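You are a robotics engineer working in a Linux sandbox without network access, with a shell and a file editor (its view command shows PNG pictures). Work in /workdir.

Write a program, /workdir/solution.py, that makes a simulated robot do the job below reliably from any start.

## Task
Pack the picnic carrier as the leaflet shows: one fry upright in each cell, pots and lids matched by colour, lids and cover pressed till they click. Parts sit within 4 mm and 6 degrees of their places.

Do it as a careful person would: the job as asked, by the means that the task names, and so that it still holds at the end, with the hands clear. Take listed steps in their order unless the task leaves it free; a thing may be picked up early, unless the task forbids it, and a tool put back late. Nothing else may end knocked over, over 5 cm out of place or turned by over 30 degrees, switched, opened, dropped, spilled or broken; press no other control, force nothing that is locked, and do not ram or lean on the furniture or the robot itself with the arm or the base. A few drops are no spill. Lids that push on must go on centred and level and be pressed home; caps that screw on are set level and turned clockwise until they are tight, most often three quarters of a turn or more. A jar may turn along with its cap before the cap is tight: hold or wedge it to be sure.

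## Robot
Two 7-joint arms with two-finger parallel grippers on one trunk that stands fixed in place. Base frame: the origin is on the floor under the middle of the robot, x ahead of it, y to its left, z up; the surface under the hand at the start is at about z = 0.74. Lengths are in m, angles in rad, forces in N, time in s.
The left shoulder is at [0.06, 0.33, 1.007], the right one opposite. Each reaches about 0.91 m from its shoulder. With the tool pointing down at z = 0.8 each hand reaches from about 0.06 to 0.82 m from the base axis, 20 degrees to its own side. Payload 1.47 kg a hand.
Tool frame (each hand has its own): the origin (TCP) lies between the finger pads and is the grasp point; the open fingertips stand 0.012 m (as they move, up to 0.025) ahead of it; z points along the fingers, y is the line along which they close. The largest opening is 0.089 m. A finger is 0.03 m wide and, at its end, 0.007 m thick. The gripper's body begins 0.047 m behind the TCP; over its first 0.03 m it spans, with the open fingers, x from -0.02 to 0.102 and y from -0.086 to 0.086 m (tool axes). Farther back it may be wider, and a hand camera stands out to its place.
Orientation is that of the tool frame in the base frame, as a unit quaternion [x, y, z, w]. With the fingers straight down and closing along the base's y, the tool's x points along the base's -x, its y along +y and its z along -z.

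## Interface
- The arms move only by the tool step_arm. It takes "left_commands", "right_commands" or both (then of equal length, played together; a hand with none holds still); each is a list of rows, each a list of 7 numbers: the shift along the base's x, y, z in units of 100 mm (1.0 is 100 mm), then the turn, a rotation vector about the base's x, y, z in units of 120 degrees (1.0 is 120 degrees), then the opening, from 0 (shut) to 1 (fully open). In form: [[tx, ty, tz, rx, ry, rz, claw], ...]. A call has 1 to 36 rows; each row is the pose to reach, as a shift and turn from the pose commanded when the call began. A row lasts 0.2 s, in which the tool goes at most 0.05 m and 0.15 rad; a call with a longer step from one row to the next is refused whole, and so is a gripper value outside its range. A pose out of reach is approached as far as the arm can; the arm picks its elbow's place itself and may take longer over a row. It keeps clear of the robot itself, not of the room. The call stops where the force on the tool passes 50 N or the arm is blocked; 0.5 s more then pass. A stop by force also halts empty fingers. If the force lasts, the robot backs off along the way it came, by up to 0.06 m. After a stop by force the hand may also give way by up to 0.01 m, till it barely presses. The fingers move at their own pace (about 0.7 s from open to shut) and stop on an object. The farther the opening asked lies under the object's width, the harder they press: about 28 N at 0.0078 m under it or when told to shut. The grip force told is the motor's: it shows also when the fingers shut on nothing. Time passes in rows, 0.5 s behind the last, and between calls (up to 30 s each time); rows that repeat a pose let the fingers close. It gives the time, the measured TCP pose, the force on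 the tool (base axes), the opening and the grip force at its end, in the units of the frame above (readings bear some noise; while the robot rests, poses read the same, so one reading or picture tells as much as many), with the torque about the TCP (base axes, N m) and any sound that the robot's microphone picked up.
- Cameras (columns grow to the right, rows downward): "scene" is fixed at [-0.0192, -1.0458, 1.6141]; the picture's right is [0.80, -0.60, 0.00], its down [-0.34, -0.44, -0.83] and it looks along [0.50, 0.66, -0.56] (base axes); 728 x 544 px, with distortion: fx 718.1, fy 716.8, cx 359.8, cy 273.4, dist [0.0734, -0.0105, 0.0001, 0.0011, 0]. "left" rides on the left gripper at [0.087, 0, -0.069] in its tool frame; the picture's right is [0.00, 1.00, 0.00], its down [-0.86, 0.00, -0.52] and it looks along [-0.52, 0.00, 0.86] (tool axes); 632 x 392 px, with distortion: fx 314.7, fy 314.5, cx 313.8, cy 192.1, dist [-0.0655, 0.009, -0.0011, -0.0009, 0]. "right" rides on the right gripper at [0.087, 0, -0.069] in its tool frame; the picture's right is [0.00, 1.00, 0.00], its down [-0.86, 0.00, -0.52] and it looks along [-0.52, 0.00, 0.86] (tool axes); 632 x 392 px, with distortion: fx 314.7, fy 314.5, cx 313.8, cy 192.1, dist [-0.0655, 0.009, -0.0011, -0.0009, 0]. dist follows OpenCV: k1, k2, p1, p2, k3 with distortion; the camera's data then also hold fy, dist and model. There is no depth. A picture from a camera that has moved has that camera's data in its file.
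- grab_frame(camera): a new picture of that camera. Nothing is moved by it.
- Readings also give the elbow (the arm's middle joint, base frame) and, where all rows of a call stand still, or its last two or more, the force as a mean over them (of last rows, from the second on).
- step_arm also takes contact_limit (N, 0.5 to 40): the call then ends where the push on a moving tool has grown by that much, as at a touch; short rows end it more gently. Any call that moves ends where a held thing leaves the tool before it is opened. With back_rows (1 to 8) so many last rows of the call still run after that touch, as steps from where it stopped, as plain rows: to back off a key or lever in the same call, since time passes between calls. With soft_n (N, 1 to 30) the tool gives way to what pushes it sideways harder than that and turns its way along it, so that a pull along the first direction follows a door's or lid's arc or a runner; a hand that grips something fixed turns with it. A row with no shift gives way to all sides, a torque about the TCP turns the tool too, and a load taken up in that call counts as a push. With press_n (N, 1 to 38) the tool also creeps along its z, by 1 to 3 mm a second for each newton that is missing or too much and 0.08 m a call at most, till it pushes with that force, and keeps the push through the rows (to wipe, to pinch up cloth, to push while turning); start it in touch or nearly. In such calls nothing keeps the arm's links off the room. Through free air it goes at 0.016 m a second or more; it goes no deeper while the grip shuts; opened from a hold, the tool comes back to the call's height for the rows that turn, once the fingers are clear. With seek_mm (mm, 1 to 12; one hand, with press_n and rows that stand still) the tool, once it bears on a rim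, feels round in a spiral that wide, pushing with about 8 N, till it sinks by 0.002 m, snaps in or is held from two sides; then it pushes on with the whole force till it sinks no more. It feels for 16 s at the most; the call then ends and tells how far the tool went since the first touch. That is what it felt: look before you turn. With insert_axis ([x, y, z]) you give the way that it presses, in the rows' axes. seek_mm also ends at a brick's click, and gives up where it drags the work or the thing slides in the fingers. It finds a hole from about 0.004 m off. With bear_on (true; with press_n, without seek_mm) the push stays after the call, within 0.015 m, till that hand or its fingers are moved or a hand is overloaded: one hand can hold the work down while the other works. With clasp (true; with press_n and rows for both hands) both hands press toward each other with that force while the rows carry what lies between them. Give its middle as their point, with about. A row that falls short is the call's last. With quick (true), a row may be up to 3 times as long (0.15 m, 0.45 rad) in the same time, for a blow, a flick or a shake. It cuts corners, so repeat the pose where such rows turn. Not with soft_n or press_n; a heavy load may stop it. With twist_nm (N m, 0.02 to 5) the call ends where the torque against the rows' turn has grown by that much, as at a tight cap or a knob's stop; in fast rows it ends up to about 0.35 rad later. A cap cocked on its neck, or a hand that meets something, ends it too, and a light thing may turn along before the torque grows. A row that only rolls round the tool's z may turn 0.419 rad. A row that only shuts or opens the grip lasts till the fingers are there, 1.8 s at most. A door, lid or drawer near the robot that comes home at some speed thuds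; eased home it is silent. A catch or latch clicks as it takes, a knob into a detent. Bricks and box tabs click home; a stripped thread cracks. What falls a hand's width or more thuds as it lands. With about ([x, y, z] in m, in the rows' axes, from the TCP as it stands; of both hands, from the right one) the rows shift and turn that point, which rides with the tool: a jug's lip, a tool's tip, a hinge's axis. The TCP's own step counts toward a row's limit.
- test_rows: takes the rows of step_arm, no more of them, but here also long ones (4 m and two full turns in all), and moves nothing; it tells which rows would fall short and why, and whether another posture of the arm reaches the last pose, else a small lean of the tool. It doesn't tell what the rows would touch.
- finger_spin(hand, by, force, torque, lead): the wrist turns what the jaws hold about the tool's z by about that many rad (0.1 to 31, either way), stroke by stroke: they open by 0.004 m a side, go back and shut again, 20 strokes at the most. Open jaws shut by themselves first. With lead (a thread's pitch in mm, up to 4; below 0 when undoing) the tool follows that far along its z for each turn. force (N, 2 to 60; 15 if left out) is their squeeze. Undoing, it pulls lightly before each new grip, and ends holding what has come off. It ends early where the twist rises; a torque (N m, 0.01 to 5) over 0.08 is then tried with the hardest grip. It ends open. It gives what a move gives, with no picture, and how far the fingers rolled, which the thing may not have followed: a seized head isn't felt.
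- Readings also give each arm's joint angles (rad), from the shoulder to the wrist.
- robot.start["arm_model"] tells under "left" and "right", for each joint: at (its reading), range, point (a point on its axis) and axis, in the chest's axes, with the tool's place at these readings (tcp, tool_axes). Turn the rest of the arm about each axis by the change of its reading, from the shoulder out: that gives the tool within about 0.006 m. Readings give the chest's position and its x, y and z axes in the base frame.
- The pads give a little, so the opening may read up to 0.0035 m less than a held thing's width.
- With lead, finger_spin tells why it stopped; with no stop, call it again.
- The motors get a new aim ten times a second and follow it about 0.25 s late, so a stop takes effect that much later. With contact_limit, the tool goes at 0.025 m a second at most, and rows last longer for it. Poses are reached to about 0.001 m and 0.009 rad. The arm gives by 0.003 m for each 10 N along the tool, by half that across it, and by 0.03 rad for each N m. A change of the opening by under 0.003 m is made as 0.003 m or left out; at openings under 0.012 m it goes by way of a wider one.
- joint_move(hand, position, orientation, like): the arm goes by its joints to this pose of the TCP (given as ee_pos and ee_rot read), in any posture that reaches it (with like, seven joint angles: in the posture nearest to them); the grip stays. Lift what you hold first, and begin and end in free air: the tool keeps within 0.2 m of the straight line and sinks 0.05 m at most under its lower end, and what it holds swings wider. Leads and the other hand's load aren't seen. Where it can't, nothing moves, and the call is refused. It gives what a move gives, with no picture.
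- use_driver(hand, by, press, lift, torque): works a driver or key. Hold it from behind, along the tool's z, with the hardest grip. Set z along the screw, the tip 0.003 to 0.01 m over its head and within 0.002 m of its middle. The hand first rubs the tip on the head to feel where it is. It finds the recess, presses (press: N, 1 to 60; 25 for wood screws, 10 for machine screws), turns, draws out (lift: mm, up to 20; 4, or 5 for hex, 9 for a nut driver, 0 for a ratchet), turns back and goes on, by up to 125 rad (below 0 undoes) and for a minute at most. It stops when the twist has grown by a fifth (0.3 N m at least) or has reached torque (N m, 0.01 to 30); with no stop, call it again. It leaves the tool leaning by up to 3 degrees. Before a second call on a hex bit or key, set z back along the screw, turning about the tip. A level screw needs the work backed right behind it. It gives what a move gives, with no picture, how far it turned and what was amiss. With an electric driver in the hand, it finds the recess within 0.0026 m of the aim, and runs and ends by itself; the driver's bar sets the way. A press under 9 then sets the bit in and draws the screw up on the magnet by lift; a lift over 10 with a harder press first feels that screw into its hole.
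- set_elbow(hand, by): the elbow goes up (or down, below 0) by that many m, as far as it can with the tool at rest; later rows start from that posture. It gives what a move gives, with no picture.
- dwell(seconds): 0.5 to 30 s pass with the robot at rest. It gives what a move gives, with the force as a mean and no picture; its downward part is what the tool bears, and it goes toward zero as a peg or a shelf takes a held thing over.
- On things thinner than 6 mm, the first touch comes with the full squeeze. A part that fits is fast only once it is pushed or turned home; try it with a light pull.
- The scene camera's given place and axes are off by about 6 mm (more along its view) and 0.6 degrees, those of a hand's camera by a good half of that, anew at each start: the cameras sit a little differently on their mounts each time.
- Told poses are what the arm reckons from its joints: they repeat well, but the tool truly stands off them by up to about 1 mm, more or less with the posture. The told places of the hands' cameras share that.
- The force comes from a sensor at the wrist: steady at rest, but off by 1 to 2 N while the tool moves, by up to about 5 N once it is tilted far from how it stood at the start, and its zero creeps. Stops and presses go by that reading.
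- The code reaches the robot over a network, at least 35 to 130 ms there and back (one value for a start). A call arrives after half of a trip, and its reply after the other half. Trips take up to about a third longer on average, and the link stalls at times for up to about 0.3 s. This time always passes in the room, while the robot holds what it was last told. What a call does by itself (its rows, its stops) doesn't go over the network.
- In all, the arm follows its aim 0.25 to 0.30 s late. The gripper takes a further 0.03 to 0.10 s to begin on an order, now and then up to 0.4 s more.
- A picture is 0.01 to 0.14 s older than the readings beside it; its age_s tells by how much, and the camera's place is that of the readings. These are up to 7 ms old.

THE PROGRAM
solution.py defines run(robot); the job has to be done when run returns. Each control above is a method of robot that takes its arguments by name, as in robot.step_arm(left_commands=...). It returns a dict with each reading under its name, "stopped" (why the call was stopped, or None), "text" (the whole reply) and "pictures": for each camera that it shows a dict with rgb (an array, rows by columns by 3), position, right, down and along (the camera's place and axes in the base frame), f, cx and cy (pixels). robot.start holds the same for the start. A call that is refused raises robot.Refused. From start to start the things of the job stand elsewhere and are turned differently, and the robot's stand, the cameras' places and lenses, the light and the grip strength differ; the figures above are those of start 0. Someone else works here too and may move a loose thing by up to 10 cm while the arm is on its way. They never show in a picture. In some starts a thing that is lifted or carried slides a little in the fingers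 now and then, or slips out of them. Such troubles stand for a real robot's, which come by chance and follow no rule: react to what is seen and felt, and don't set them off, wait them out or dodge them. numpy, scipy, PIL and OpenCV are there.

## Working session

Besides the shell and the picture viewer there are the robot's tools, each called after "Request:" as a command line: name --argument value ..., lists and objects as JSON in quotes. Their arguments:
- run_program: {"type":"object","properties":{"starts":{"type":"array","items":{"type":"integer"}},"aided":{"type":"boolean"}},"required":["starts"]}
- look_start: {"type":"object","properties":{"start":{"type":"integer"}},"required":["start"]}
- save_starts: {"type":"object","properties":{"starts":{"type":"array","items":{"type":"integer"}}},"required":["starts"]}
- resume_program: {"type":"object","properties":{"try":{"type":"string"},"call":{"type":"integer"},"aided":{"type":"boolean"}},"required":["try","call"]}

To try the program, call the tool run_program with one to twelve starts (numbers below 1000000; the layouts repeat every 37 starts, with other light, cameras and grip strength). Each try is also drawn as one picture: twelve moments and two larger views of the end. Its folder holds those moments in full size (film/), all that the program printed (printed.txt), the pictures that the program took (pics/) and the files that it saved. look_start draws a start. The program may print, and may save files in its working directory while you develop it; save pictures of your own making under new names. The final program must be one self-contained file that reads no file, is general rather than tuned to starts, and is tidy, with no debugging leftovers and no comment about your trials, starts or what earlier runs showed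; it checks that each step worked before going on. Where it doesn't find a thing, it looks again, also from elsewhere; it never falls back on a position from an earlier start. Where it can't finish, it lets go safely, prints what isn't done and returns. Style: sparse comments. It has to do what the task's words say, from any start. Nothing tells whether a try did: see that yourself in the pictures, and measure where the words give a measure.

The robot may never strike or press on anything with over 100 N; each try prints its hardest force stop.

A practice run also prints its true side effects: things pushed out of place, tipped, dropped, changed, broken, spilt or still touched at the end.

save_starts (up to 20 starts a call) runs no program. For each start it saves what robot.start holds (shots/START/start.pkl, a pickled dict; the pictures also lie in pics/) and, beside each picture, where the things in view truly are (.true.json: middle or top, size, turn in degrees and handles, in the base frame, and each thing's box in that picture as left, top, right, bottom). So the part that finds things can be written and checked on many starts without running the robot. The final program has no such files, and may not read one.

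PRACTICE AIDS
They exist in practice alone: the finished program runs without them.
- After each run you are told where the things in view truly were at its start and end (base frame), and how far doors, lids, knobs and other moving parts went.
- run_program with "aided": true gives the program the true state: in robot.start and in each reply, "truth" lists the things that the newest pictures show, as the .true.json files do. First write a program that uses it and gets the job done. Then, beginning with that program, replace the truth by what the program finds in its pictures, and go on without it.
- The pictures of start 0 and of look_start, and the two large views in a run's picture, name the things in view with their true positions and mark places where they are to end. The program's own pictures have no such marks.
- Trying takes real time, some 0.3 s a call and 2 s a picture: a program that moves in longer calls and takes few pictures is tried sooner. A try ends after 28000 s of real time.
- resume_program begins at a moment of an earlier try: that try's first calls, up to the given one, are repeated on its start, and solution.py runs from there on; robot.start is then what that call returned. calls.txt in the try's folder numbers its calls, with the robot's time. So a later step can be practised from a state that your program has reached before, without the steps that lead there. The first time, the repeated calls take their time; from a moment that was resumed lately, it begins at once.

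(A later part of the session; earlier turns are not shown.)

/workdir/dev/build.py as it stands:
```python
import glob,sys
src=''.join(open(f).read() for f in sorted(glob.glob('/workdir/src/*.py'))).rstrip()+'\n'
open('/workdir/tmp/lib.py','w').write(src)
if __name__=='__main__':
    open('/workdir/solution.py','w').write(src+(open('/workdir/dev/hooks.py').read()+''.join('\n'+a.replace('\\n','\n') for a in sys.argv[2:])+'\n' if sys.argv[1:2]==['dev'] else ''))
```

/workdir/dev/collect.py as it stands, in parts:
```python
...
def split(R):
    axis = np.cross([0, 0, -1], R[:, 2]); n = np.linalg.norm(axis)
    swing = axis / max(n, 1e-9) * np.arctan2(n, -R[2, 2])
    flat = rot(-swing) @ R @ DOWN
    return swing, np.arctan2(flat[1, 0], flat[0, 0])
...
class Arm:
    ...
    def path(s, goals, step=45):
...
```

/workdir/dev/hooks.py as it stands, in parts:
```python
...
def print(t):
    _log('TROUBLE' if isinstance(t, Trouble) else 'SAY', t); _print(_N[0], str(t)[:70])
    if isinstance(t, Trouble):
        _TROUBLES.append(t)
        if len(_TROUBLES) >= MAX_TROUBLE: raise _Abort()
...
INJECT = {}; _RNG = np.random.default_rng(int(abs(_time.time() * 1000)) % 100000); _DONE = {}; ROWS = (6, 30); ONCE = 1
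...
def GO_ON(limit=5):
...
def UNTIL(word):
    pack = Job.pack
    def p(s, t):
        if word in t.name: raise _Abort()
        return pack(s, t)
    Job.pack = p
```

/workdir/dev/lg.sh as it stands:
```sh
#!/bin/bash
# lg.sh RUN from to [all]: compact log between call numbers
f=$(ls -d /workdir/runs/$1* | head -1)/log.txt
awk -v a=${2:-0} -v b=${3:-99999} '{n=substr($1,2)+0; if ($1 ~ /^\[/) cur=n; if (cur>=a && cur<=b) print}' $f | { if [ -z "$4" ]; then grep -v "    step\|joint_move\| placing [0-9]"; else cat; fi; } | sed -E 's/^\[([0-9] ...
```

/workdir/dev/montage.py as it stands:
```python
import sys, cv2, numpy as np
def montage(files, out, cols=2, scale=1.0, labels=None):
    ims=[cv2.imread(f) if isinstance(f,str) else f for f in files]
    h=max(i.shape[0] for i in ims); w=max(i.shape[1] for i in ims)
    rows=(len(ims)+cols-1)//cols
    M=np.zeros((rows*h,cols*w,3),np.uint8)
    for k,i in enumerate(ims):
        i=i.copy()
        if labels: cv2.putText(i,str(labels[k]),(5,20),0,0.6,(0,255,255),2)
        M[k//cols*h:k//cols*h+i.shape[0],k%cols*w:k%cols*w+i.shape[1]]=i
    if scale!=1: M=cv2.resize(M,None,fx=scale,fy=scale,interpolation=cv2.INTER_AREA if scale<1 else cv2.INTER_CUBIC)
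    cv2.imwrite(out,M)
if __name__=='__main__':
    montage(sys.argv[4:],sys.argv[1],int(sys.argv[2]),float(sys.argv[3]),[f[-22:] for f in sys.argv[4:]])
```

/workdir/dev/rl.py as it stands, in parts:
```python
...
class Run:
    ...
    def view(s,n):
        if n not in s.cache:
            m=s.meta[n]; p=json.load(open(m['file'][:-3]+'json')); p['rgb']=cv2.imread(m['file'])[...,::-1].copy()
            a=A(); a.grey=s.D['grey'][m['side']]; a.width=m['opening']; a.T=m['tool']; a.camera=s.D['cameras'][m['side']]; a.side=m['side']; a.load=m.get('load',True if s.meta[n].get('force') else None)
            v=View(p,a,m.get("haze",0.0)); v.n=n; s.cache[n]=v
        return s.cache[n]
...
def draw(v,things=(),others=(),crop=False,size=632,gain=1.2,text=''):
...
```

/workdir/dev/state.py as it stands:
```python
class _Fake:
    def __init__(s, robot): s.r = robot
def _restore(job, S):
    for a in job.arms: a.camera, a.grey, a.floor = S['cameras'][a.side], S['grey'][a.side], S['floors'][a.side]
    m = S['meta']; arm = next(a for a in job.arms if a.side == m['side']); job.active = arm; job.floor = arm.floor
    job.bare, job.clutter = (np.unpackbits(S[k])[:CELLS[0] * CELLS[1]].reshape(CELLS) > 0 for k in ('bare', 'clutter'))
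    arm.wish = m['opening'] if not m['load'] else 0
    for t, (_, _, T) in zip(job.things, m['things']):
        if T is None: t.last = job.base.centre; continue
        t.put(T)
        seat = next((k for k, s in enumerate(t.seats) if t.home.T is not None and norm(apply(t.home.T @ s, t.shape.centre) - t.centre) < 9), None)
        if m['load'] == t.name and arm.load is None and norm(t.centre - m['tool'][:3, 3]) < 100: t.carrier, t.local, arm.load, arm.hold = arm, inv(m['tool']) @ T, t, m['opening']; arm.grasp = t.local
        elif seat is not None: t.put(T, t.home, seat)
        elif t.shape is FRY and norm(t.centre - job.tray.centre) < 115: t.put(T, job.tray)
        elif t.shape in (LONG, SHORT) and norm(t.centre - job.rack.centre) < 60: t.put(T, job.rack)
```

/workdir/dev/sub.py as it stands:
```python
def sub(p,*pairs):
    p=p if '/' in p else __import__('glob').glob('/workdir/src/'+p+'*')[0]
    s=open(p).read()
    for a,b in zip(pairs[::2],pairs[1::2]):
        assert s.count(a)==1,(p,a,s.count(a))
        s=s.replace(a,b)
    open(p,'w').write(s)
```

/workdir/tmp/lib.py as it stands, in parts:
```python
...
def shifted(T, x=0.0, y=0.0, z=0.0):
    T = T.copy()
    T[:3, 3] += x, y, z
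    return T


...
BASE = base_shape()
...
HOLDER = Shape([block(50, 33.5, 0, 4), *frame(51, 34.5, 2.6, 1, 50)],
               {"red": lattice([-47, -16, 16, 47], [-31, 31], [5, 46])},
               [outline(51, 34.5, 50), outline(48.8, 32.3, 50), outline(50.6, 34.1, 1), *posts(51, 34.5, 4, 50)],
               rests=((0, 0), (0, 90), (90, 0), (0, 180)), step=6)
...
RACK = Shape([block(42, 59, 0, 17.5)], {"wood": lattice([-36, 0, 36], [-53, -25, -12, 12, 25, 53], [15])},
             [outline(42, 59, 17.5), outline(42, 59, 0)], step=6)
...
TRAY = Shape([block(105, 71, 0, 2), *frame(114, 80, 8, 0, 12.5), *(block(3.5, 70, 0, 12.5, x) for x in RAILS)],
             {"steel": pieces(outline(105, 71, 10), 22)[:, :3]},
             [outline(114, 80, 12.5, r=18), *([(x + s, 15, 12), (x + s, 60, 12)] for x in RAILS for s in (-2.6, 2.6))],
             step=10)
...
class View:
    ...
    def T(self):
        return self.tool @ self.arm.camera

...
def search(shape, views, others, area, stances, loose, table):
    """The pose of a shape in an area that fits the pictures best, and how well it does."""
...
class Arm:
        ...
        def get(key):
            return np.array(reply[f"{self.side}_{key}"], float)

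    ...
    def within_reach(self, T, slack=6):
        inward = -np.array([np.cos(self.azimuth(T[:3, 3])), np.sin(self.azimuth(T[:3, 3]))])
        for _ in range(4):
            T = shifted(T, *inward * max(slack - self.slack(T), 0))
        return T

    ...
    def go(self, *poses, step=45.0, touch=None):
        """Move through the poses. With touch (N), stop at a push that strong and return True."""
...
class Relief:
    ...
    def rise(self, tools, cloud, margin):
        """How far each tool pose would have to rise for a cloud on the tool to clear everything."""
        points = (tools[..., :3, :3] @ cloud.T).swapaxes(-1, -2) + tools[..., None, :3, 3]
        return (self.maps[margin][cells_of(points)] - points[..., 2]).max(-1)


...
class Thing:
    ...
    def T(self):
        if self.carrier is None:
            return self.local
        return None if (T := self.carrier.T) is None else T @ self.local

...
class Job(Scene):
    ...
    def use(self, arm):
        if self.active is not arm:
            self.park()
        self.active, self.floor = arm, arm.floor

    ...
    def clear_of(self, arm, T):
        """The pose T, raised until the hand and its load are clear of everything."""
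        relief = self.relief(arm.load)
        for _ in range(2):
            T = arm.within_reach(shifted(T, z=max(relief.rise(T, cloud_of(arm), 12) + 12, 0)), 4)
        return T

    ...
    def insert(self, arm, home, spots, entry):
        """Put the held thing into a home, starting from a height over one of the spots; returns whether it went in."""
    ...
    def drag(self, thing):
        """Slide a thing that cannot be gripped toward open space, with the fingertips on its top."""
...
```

View /workdir/tmp/o.png

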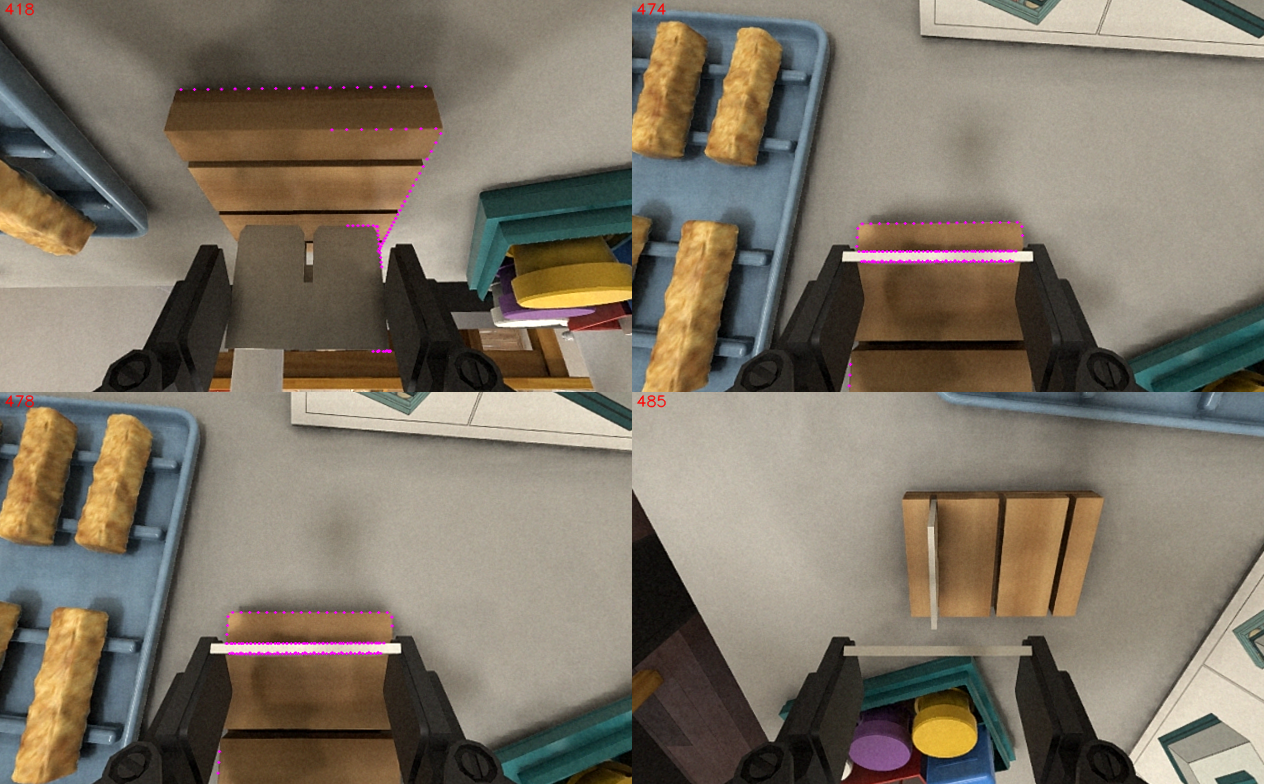

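```bash
cd /workdir && python - <<'EOF'
import sys; sys.path.insert(0,'dev')
from sub import sub
sub('60','''    def travel(self, arm, goal):
        """Rise clear of everything and move over it to a clear pose at or above the goal."""
        start = self.clear_of(arm, arm.T)
        if start[2, 3] > arm.T[2, 3] + 2:
            arm.go(arm.within_reach(shifted(arm.T, z=min(40, start[2, 3] - arm.T[2, 3])), 2), start, step=20)
        goal''','''    def rise(self, arm):
        clear = self.clear_of(arm, arm.T)
        if clear[2, 3] > arm.T[2, 3] + 2:
            arm.go(arm.within_reach(shifted(arm.T, z=min(40, clear[2, 3] - arm.T[2, 3])), 2), clear, step=20)

    def travel(self, arm, goal):
        """Rise clear of everything and move over it to a clear pose at or above the goal."""
        self.rise(arm)
        goal''','''            self.use(arm)
            vantage, lifted''','''            self.use(arm)
            self.rise(arm)
            vantage, lifted''','(0, 0, 1.5, -1.5, 3, -3)','(0, 1.2, -1.2, 2.4, -2.4, 3.6, -3.6)')
EOF
python dev/build.py dev 'INJECT={"":0.55}; GO_ON(4)'
```

```text
(no output)
```

Request:
run_program --starts '[8,1,16,34,26,3]' --aided true

```text
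start 8: the program ran to its end; ended at 2027 s after 1013 calls; force stops 0; side effects: none; picture: runs/021_start8/film.png
truly, at the start (base frame, m): carrier base middle [0.605, 0.095, 0.754], turned 12.0 degrees; mayonnaise pot middle [0.656, -0.077, 0.761], turned -120.0 degrees; horseradish pot middle [0.499, -0.123, 0.761], turned -136.0 degrees; mustard pot middle [0.584, -0.075, 0.761], turned 90.0 degrees; ice pack middle [0.439, 0.444, 0.771], turned 168.0 degrees; parmesan shaker middle [0.717, -0.148, 0.773], turned -142.0 degrees; fry holder middle [0.471, 0.293, 0.765], turned 12.0 degrees; long divider middle [0.668, 0.283, 0.771], turned -108.0 degrees; short divider middle [0.63, 0.295, 0.771], turned -108.0 degrees; short divider middle [0.591, 0.307, 0.771], turned -108.0 degrees; zucchini fry middle [0.596, 0.51, 0.762], turned -79.0 degrees; zucchini fry middle [0.602, 0.469, 0.762], turned -86.0 degrees; zucchini fry middle [0.609, 0.42, 0.762], turned -80.0 degrees; zucchini fry middle [0.702, 0.529, 0.762], turned -84.0 degrees; zucchini fry middle [0.709, 0.48, 0.762], turned -78.0 degrees; zucchini fry middle [0.716, 0.437, 0.762], turned -82.0 degrees
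truly, at the end (base frame, m): carrier base middle [0.609, 0.097, 0.754], turned 12.0 degrees; mayonnaise pot middle [0.548, 0.122, 0.767], turned -66.0 degrees; horseradish pot middle [0.602, 0.133, 0.767], turned -95.0 degrees; mustard pot middle [0.656, 0.144, 0.767], turned 116.0 degrees; ice pack middle [0.662, 0.104, 0.777], turned 12.0 degrees; parmesan shaker middle [0.67, 0.069, 0.779], turned -129.0 degrees; fry holder middle [0.585, 0.064, 0.771], turned 12.0 degrees; long divider middle [0.584, 0.064, 0.775], turned -168.0 degrees; short divider middle [0.483, 0.232, 0.741], turned 175.0 degrees; short divider middle [0.568, 0.06, 0.775], turned 102.0 degrees; zucchini fry middle [0.582, 0.08, 0.788], turned -168.0 degrees; zucchini fry middle [0.589, 0.05, 0.788], turned -168.0 degrees; zucchini fry middle [0.613, 0.086, 0.788], turned -68.0 degrees; zucchini fry middle [0.548, 0.074, 0.788], turned 11.0 degrees; zucchini fry middle [0.557, 0.039, 0.788], turned -77.0 degrees; zucchini fry middle [0.621, 0.053, 0.788], turned 101.0 degrees
80 the grip on the white pot missed
209 the yellow lid left the fingers
282 the ice pack left the fingers
347 the holder left the fingers
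430 the short divider left the fingers
445 no grip on the short divider
460 no grip on the short divider
475 no grip on the short divider
490 no grip on the short divider
554 the fry left the fingers
628 the fry left the fingers
709 the fry left the fingers
792 the fry left the fingers
870 the fry left the fingers
895 the fry left the fingers
1013 the carrier is packed

start 1: the program ran to its end; ended at 2812 s after 1511 calls; force stops 0; side effects: none; picture: runs/021_start1/film.png
truly, at the start (base frame, m): carrier base middle [0.533, -0.048, 0.754], turned -98.0 degrees; mayonnaise pot middle [0.424, -0.294, 0.761], turned -79.0 degrees; horseradish pot middle [0.43, -0.433, 0.761], turned -113.0 degrees; mustard pot middle [0.567, -0.208, 0.761], turned -85.0 degrees; ice pack middle [0.362, 0.225, 0.771], turned -64.0 degrees; parmesan shaker middle [0.38, -0.14, 0.773], turned 112.0 degrees; fry holder middle [0.37, 0.042, 0.765], turned -118.0 degrees; long divider middle [0.555, 0.118, 0.771], turned -89.0 degrees; short divider middle [0.515, 0.117, 0.771], turned -89.0 degrees; short divider middle [0.475, 0.117, 0.771], turned -89.0 degrees; zucchini fry middle [0.562, 0.343, 0.762], turned -77.0 degrees; zucchini fry middle [0.569, 0.302, 0.762], turned -84.0 degrees; zucchini fry middle [0.577, 0.253, 0.762], turned -78.0 degrees; zucchini fry middle [0.667, 0.364, 0.762], turned -82.0 degrees; zucchini fry middle [0.676, 0.315, 0.762], turned -76.0 degrees; zucchini fry middle [0.683, 0.272, 0.762], turned -80.0 degrees
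truly, at the end (base frame, m): carrier base middle [0.537, -0.05, 0.754], turned -97.0 degrees; mayonnaise pot middle [0.58, 0.0, 0.767], turned -56.0 degrees; ice pack middle [0.527, -0.102, 0.777], turned -97.0 degrees; parmesan shaker middle [0.491, -0.099, 0.779], turned 120.0 degrees; fry holder middle [0.514, -0.018, 0.771], turned -97.0 degrees; long divider middle [0.514, -0.019, 0.775], turned -96.0 degrees; short divider middle [0.513, -0.035, 0.775], turned 173.0 degrees; short divider middle [0.428, 0.119, 0.741], turned -88.0 degrees; zucchini fry middle [0.497, -0.015, 0.788], turned -96.0 degrees; zucchini fry middle [0.531, -0.02, 0.788], turned -97.0 degrees; zucchini fry middle [0.527, -0.054, 0.788], turned -7.0 degrees; zucchini fry middle [0.494, -0.05, 0.788], turned 173.0 degrees; white pot lid middle [0.603, 0.057, 0.754], turned -60.0 degrees; purple pot lid middle [0.575, -0.055, 0.787], turned -79.0 degrees; yellow pot lid middle [0.568, -0.109, 0.787], turned 146.0 degrees; carrier cover middle [0.537, -0.05, 0.809], turned -96.0 degrees
99 the purple pot left the fingers
164 the white lid left the fingers
223 the white lid is not where it was
465 the white lid does not sit right
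696 no grip on the white lid
725 the white lid is not where it was
737 the purple lid left the fingers
835 the ice pack left the fingers
890 the long divider left the fingers
966 the short divider left the fingers
1006 the short divider is not to be seen
1033 the short divider is not where it was
1043 the short divider cannot be reached
1053 the short divider cannot be reached
1068 the fry left the fingers
1124 the fry left the fingers
1188 the fry left the fingers
1249 the fry left the fingers
1317 the fry left the fingers
1336 no grip on the fry
1511 the carrier is packed

start 16: the program ran to its end; ended at 2183 s after 1269 calls; force stops 0; side effects: none; picture: runs/021_start16/film.png
truly, at the start (base frame, m): carrier base middle [0.59, 0.091, 0.754], turned -83.0 degrees; mayonnaise pot middle [0.446, -0.07, 0.761], turned -71.0 degrees; horseradish pot middle [0.565, -0.202, 0.761], turned 123.0 degrees; mustard pot middle [0.631, -0.072, 0.761], turned -151.0 degrees; ice pack middle [0.457, 0.407, 0.771], turned 41.0 degrees; parmesan shaker middle [0.744, 0.083, 0.773], turned -157.0 degrees; fry holder middle [0.495, 0.263, 0.765], turned 91.0 degrees; long divider middle [0.696, 0.283, 0.771], turned -85.0 degrees; short divider middle [0.656, 0.279, 0.771], turned -85.0 degrees; short divider middle [0.616, 0.276, 0.771], turned -85.0 degrees; zucchini fry middle [0.624, 0.524, 0.762], turned -108.0 degrees; zucchini fry middle [0.609, 0.485, 0.762], turned -115.0 degrees; zucchini fry middle [0.591, 0.439, 0.762], turned -109.0 degrees; zucchini fry middle [0.726, 0.488, 0.762], turned -113.0 degrees; zucchini fry middle [0.708, 0.441, 0.762], turned -107.0 degrees; zucchini fry middle [0.692, 0.401, 0.762], turned -111.0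 degrees
truly, at the end (base frame, m): carrier base middle [0.597, 0.088, 0.754], turned -83.0 degrees; mayonnaise pot middle [0.627, 0.146, 0.767], turned -48.0 degrees; horseradish pot middle [0.634, 0.092, 0.767], turned 129.0 degrees; mustard pot middle [0.641, 0.038, 0.767], turned -145.0 degrees; ice pack middle [0.6, 0.035, 0.777], turned 97.0 degrees; parmesan shaker middle [0.564, 0.029, 0.779], turned -172.0 degrees; fry holder middle [0.567, 0.113, 0.771], turned -83.0 degrees; long divider middle [0.579, 0.23, 0.741], turned -93.0 degrees; short divider middle [0.568, 0.097, 0.775], turned -173.0 degrees; short divider middle [0.565, 0.129, 0.775], turned -173.0 degrees; zucchini fry middle [0.58, 0.147, 0.788], turned 6.0 degrees; zucchini fry middle [0.583, 0.116, 0.788], turned 97.0 degrees; zucchini fry middle [0.55, 0.113, 0.788], turned -175.0 degrees; zucchini fry middle [0.587, 0.081, 0.788], turned -173.0 degrees; zucchini fry middle [0.545, 0.145, 0.788], turned 7.0 degrees; zucchini fry middle [0.555, 0.079, 0.788], turned -175.0 degrees
124 the yellow pot left the fingers
150 the white lid left the fingers
198 the grip on the white lid missed
205 the white lid is not where it was
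640 the purple lid left the fingers
691 the shaker left the fingers
717 the ice pack left the fingers
788 the long divider left the fingers
827 the long divider cannot be reached
837 the long divider cannot be reached
847 the long divider cannot be reached
857 the long divider cannot be reached
899 the short divider left the fingers
1041 the fry left the fingers
1101 the fry left the fingers
1269 the carrier is packed

start 34: the program ran to its end; ended at 3875 s after 2083 calls; force stops 0; side effects: none; picture: runs/021_start34/film.png
truly, at the start (base frame, m): carrier base middle [0.605, 0.088, 0.754], turned -16.0 degrees; mayonnaise pot middle [0.604, -0.194, 0.761], turned -93.0 degrees; horseradish pot middle [0.494, -0.248, 0.761], turned -115.0 degrees; mustard pot middle [0.519, -0.054, 0.761], turned -22.0 degrees; ice pack middle [0.452, 0.181, 0.771], turned 112.0 degrees; parmesan shaker middle [0.635, -0.11, 0.773], turned 34.0 degrees; fry holder middle [0.507, 0.322, 0.765], turned -156.0 degrees; long divider middle [0.701, 0.28, 0.771], turned -75.0 degrees; short divider middle [0.662, 0.27, 0.771], turned -75.0 degrees; short divider middle [0.624, 0.259, 0.771], turned -75.0 degrees; zucchini fry middle [0.511, 0.527, 0.762], turned -87.0 degrees; zucchini fry middle [0.511, 0.485, 0.762], turned -94.0 degrees; zucchini fry middle [0.511, 0.435, 0.762], turned -88.0 degrees; zucchini fry middle [0.619, 0.531, 0.762], turned -92.0 degrees; zucchini fry middle [0.619, 0.481, 0.762], turned -86.0 degrees; zucchini fry middle [0.619, 0.437, 0.762], turned -90.0 degrees
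truly, at the end (base frame, m): carrier base middle [0.63, 0.083, 0.754], turned -19.0 degrees; horseradish pot middle [0.642, 0.119, 0.767], turned -70.0 degrees; mustard pot middle [0.694, 0.101, 0.767], turned -75.0 degrees; ice pack middle [0.681, 0.062, 0.777], turned -20.0 degrees; parmesan shaker middle [0.668, 0.026, 0.779], turned 50.0 degrees; fry holder middle [0.593, 0.067, 0.771], turned 160.0 degrees; long divider middle [0.593, 0.067, 0.775], turned -20.0 degrees; short divider middle [0.696, 0.212, 0.741], turned -70.0 degrees; short divider middle [0.577, 0.073, 0.775], turned -110.0 degrees; zucchini fry middle [0.615, 0.073, 0.781], turned -110.0 degrees; zucchini fry middle [0.585, 0.048, 0.789], turned 160.0 degrees; zucchini fry middle [0.618, 0.036, 0.788], turned -108.0 degrees; zucchini fry middle [0.492, -0.03, 0.778], turned -44.0 degrees; zucchini fry middle [0.59, -0.015, 0.758], turned 140.0 degrees; zucchini fry middle [0.567, 0.093, 0.788], turned -11.0 degrees; white pot lid middle [0.59, 0.136, 0.786], turned 55.0 degrees
97 the purple pot left the fingers
164 the yellow pot left the fingers
231 the purple lid left the fingers
246 no grip on the purple lid
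291 the purple lid is not where it was
320 the purple lid is not where it was
352 the purple lid is not where it was
388 the shaker left the fingers
428 the ice pack left the fingers
575 the short divider left the fingers
702 no way to the short divider
719 no way to the short divider
736 no way to the short divider
753 no way to the short divider
867 no grip on the short divider
882 no grip on the short divider
897 no grip on the short divider
912 no grip on the short divider
982 the fry left the fingers
1046 the fry left the fingers
1226 the fry left the fingers
1471 the fry left the fingers
1488 no grip on the fry
1878 the fry does not sit right
1893 no grip on the fry
1909 no grip on the fry
1925 no grip on the fry
1940 no grip on the fry
1955 the cover left the fingers
2008 the cover is not where it was
2035 no way to the cover
2056 the cover is not where it was
2080 the cover is not where it was
2083 the carrier is packed

start 26: the program ran to its end; ended at 1638 s after 864 calls; force stops 0; side effects: none; picture: runs/021_start26/film.png
truly, at the start (base frame, m): carrier base middle [0.575, 0.031, 0.754], turned -99.0 degrees; mayonnaise pot middle [0.593, -0.211, 0.761], turned -63.0 degrees; horseradish pot middle [0.635, -0.315, 0.761], turned -75.0 degrees; mustard pot middle [0.588, -0.134, 0.761], turned 112.0 degrees; ice pack middle [0.433, 0.313, 0.771], turned -101.0 degrees; parmesan shaker middle [0.711, -0.005, 0.773], turned 170.0 degrees; fry holder middle [0.518, 0.21, 0.765], turned -1.0 degrees; long divider middle [0.703, 0.21, 0.771], turned -100.0 degrees; short divider middle [0.664, 0.217, 0.771], turned -100.0 degrees; short divider middle [0.625, 0.224, 0.771], turned -100.0 degrees; zucchini fry middle [0.543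, 0.435, 0.762], turned -92.0 degrees; zucchini fry middle [0.539, 0.394, 0.762], turned -99.0 degrees; zucchini fry middle [0.535, 0.344, 0.762], turned -93.0 degrees; zucchini fry middle [0.651, 0.43, 0.762], turned -97.0 degrees; zucchini fry middle [0.646, 0.38, 0.762], turned -91.0 degrees; zucchini fry middle [0.643, 0.337, 0.762], turned -95.0 degrees
truly, at the end (base frame, m): carrier base middle [0.584, 0.035, 0.754], turned -98.0 degrees; horseradish pot middle [0.621, 0.03, 0.767], turned -99.0 degrees; mustard pot middle [0.613, -0.024, 0.767], turned 118.0 degrees; ice pack middle [0.573, -0.017, 0.777], turned 82.0 degrees; parmesan shaker middle [0.536, -0.011, 0.779], turned 176.0 degrees; fry holder middle [0.562, 0.068, 0.771], turned -98.0 degrees; long divider middle [0.562, 0.068, 0.775], turned -98.0 degrees; short divider middle [0.681, 0.182, 0.759], turned -85.0 degrees; short divider middle [0.56, 0.052, 0.775], turned 172.0 degrees; zucchini fry middle [0.578, 0.066, 0.788], turned 170.0 degrees; zucchini fry middle [0.542, 0.037, 0.788], turned 168.0 degrees; zucchini fry middle [0.545, 0.071, 0.788], turned -101.0 degrees; zucchini fry middle [0.573, 0.035, 0.788], turned 171.0 degrees; zucchini fry middle [0.55, 0.1, 0.788], turned -8.0 degrees; zucchini fry middle [0.584, 0.099, 0.788], turned -9.0 degrees; white pot lid middle [0.628, 0.084, 0.786], turned 155.0 degrees
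83 the white pot left the fingers
128 the yellow pot left the fingers
172 the white lid left the fingers
241 the yellow lid left the fingers
290 the ice pack left the fingers
399 the short divider left the fingers
442 no grip on the short divider
482 the short divider is not to be seen
520 the short divider cannot be reached
530 the short divider cannot be reached
623 the fry left the fingers
677 the fry left the fingers
824 no grip on the fry
864 the carrier is packed

start 3: the program ran to its end; ended at 1876 s after 1012 calls; force stops 0; side effects: none; picture: runs/021_start3/film.png
truly, at the start (base frame, m): carrier base middle [0.616, -0.156, 0.754], turned 92.0 degrees; mayonnaise pot middle [0.654, -0.322, 0.761], turned -116.0 degrees; horseradish pot middle [0.567, -0.413, 0.761], turned -156.0 degrees; mustard pot middle [0.537, -0.33, 0.761], turned 54.0 degrees; ice pack middle [0.435, 0.256, 0.771], turned -94.0 degrees; parmesan shaker middle [0.567, -0.512, 0.773], turned 30.0 degrees; fry holder middle [0.463, 0.064, 0.765], turned -135.0 degrees; long divider middle [0.642, 0.079, 0.771], turned -87.0 degrees; short divider middle [0.602, 0.077, 0.771], turned -87.0 degrees; short divider middle [0.562, 0.075, 0.771], turned -87.0 degrees; zucchini fry middle [0.596, 0.281, 0.762], turned -68.0 degrees; zucchini fry middle [0.609, 0.242, 0.762], turned -75.0 degrees; zucchini fry middle [0.626, 0.194, 0.762], turned -69.0 degrees; zucchini fry middle [0.697, 0.319, 0.762], turned -73.0 degrees; zucchini fry middle [0.713, 0.272, 0.762], turned -67.0 degrees; zucchini fry middle [0.727, 0.231, 0.762], turned -71.0 degrees
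truly, at the end (base frame, m): carrier base middle [0.51, -0.109, 0.754], turned 91.0 degrees; mayonnaise pot middle [0.474, -0.164, 0.767], turned -114.0 degrees; ice pack middle [0.514, -0.057, 0.777], turned -89.0 degrees; parmesan shaker middle [0.551, -0.054, 0.779], turned 74.0 degrees; fry holder middle [0.539, -0.137, 0.771], turned -89.0 degrees; long divider middle [0.539, -0.137, 0.775], turned -89.0 degrees; short divider middle [0.539, -0.154, 0.775], turned 1.0 degrees; short divider middle [0.539, -0.12, 0.775], turned -179.0 degrees; zucchini fry middle [0.521, -0.138, 0.788], turned -91.0 degrees; zucchini fry middle [0.553, -0.137, 0.788], turned -87.0 degrees; zucchini fry middle [0.552, -0.104, 0.788], turned 1.0 degrees; zucchini fry middle [0.519, -0.106, 0.788], turned 1.0 degrees; zucchini fry middle [0.554, -0.172, 0.788], turned -90.0 degrees; zucchini fry middle [0.519, -0.171, 0.788], turned 177.0 degrees; white pot lid middle [0.474, -0.164, 0.786], turned -37.0 degrees; purple pot lid middle [0.473, -0.109, 0.786], turned -49.0 degrees
80 the white pot left the fingers
105 the purple pot left the fingers
257 the ice pack left the fingers
387 the short divider left the fingers
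588 the fry left the fingers
663 the fry left the fingers
756 no grip on the fry
776 the fry left the fingers
871 the fry left the fingers
1012 the carrier is packed
```

```bash
cd /workdir; cat > dev/ev.sh <<'EOF'
#!/bin/bash
# ev.sh RUN from to : events only
W=${W:-135} /workdir/dev/lg.sh $1 $2 $3 | grep -v "refit BASE\|refit HOLDER\|refit RACK\|refit TRAY\|search.*q 0.[0123]\|descend\|RECOVER \|placing end" | sed -E 's/ bear -?[0-9]+//g; s/ open [0-9]+//g'
EOF
chmod +x dev/ev.sh; dev/ev.sh 021_start8 428 492; echo; dev/ev.sh 021_start1 964 1055; echo; dev/ev.sh 021_start16 786 840;  grep -c Traceback runs/021*/log.txt
```

```text
428 INJECT short divider row 7
430 TROUBLE the short divider left the fingers
441 search SHORT 3 1 q 0.71 (614.0 194.7 741.7 yaw 178.0 tilt 90.0)
441 RECOVERED (614.0 194.7 741.7 yaw 178.0 tilt 90.0)
441 DRAG short divider (614.0 194.7 741.7 yaw 178.0 tilt 90.0)
445 TROUBLE no grip on the short divider
456 search SHORT 3 1 q 0.76 (515.9 192.1 741.7 yaw 170.7 tilt 90.0)
456 RECOVERED (515.9 192.1 741.7 yaw 170.7 tilt 90.0)
456 DRAG short divider (515.9 192.1 741.7 yaw 170.7 tilt 90.0)
460 TROUBLE no grip on the short divider
471 search SHORT 3 1 q 0.73 (488.1 204.6 741.7 yaw 175.2 tilt 90.0)
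471 RECOVERED (488.1 204.6 741.7 yaw 175.2 tilt 90.0)
471 DRAG short divider (488.1 204.6 741.7 yaw 175.2 tilt 90.0)
475 TROUBLE no grip on the short divider
486 search SHORT 3 1 q 0.77 (484.8 218.6 741.7 yaw 175.9 tilt 90.0)
486 RECOVERED (484.8 218.6 741.7 yaw 175.9 tilt 90.0)
486 DRAG short divider (484.8 218.6 741.7 yaw 175.9 tilt 90.0)
490 TROUBLE no grip on the short divider
490 FAILED short divider
491 PACK short divider (595.5 304.7 746.3 yaw -106.4 tilt 0.0)
491 plan left cost 2.5 w 3 pick[0.0 lean -0 slack 187] place[0.7 lean -0 slack 147 seat 1 drop 14]

964 INJECT short divider row 4
966 TROUBLE the short divider left the fingers
977 search SHORT 3 1 q 0.41 (599.3 -68.0 779.8 yaw 87.5 tilt 106.6)
977 search SHORT 3 1 q 0.40 (583.4 -67.1 820.7 yaw 87.7 tilt 100.9)
1006 search SHORT 8 1 q 0.41 (576.5 -17.0 795.6 yaw 175.1 tilt 91.2)
1006 TROUBLE the short divider is not to be seen
1016 search SHORT 3 1 q 0.45 (618.3 -45.0 816.7 yaw -8.8 tilt 84.9)
1016 RECOVERED (618.3 -45.0 816.7 yaw -8.8 tilt 84.9)
1016 plan right cost 15.0 w 62 pick[2.6 lean -40 slack 178] place[2.4 lean 45 slack 178 seat None dr
1033 refit SHORT q 0.02 d [-1 -1.9 -2] r [-1.4 -3.4 4.7] 
1033 refit SHORT q 0.03 d [-1.9 0.5 5.1] r [-1.8 -1.5 -2.9] 
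1033 TROUBLE the short divider is not where it was
1043 search SHORT 3 1 q 0.51 (456.4 121.6 743.9 yaw -68.2 tilt 90.0)
1043 search SHORT 3 1 q 0.65 (715.5 44.2 749.3 yaw -93.1 tilt 80.8)
1043 search SHORT 3 1 q 0.59 (703.8 -199.9 767.6 yaw -93.3 tilt 99.7)
1043 search SHORT 3 1 q 0.42 (709.9 -71.0 781.9 yaw -96.7 tilt 108.8)
1043 RECOVERED (715.5 44.2 749.3 yaw -93.1 tilt 80.8)
1043 DRAG short divider (715.5 44.2 749.3 yaw -93.1 tilt 80.8)
1043 TROUBLE the short divider cannot be reached
1053 search SHORT 3 1 q 0.72 (716.1 49.6 750.1 yaw -92.9 tilt 82.7)
1053 search SHORT 3 1 q 0.75 (709.3 -77.3 767.8 yaw -92.7 tilt 101.6)
1053 search SHORT 3 1 q 0.46 (716.6 -77.2 780.7 yaw -92.8 tilt 88.0)
1053 RECOVERED (716.1 49.6 750.1 yaw -92.9 tilt 82.7)
1053 DRAG short divider (716.1 49.6 750.1 yaw -92.9 tilt 82.7)
1053 TROUBLE the short divider cannot be reached
1053 FAILED short divider
1054 PACK fry (524.0 334.8 762.9 yaw 102.6 tilt 90.0)
1054 plan left cost 9.7 w 19 pick[1.7 lean -30 slack 56] place[4.4 lean 60 slack 243 seat 0 drop 4]

786 INJECT long divider row 7
788 TROUBLE the long divider left the fingers
799 refit whitelid q 0.73 d [1.2 0.6 0] 
827 refit whitelid q 0.72 d [0.3 0.8 0] 
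827 search LONG 8 1 q 0.70 (848.1 17.3 741.6 yaw -92.3 tilt 90.0)
827 RECOVERED (848.1 17.3 741.6 yaw -92.3 tilt 90.0)
827 DRAG long divider (848.1 17.3 741.6 yaw -92.3 tilt 90.0)
827 TROUBLE the long divider cannot be reached
837 refit whitelid q 0.70 d [0.1 -3.1 0] 
837 search LONG 3 1 q 0.66 (854.7 143.5 750.3 yaw -92.5 tilt 87.0)
837 search LONG 3 1 q 0.49 (834.9 -62.4 777.2 yaw -92.3 tilt 101.1)
837 search LONG 3 1 q 0.44 (799.2 -115.5 797.3 yaw 174.3 tilt 93.5)
837 RECOVERED (854.7 143.5 750.3 yaw -92.5 tilt 87.0)
837 DRAG long divider (854.7 143.5 750.3 yaw -92.5 tilt 87.0)
837 TROUBLE the long divider cannot be reached
runs/021_start1/log.txt:0
runs/021_start16/log.txt:0
runs/021_start26/log.txt:0
runs/021_start3/log.txt:0
runs/021_start34/log.txt:0
runs/021_start8/log.txt:0
```

```bash
cd /workdir && cat > dev/pp.py <<'EOF'
# pp.py RUN:n[:what] ... -> the circle of three views ending at n, cropped round the true place of `what`
import sys; sys.path.insert(0,'/workdir/dev')
from rl import *
rows=[]
for a in sys.argv[1:]:
    r,n,*w=a.split(':'); R=Run(r); ns=sorted(R.meta); k=ns.index(min(ns,key=lambda m:abs(m-int(n))))
    rows.append(np.hstack([draw(R.view(m),size=420) for m in ns[k-2:k+1]]))
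    if w: print(a,[(t['centre'],t['yaw'],t.get('tilt')) for m in ns[k-2:k+1] for t in R.meta[m]['truth'] if w[0] in t['name'] and 'centre' in t][-3:])
cv2.imwrite('/workdir/tmp/o.png',np.vstack(rows))
EOF
python dev/pp.py 021_start1/:977:short 021_start16:799:long 021_start26:410:short 021_start34:863:short 2>&1 | tail -5
```

```text
                           ~~~^^^
  File "/workdir/dev/rl.py", line 14, in __init__
    s.D=pickle.load(open(s.folder+'/dev.pkl','rb')); s.fits=s.D['fits']
                    ~~~~^^^^^^^^^^^^^^^^^^^^^^^^^^
NotADirectoryError: [Errno 20] Not a directory: '/workdir/runs/021_start1/calls.txt/dev.pkl'
```

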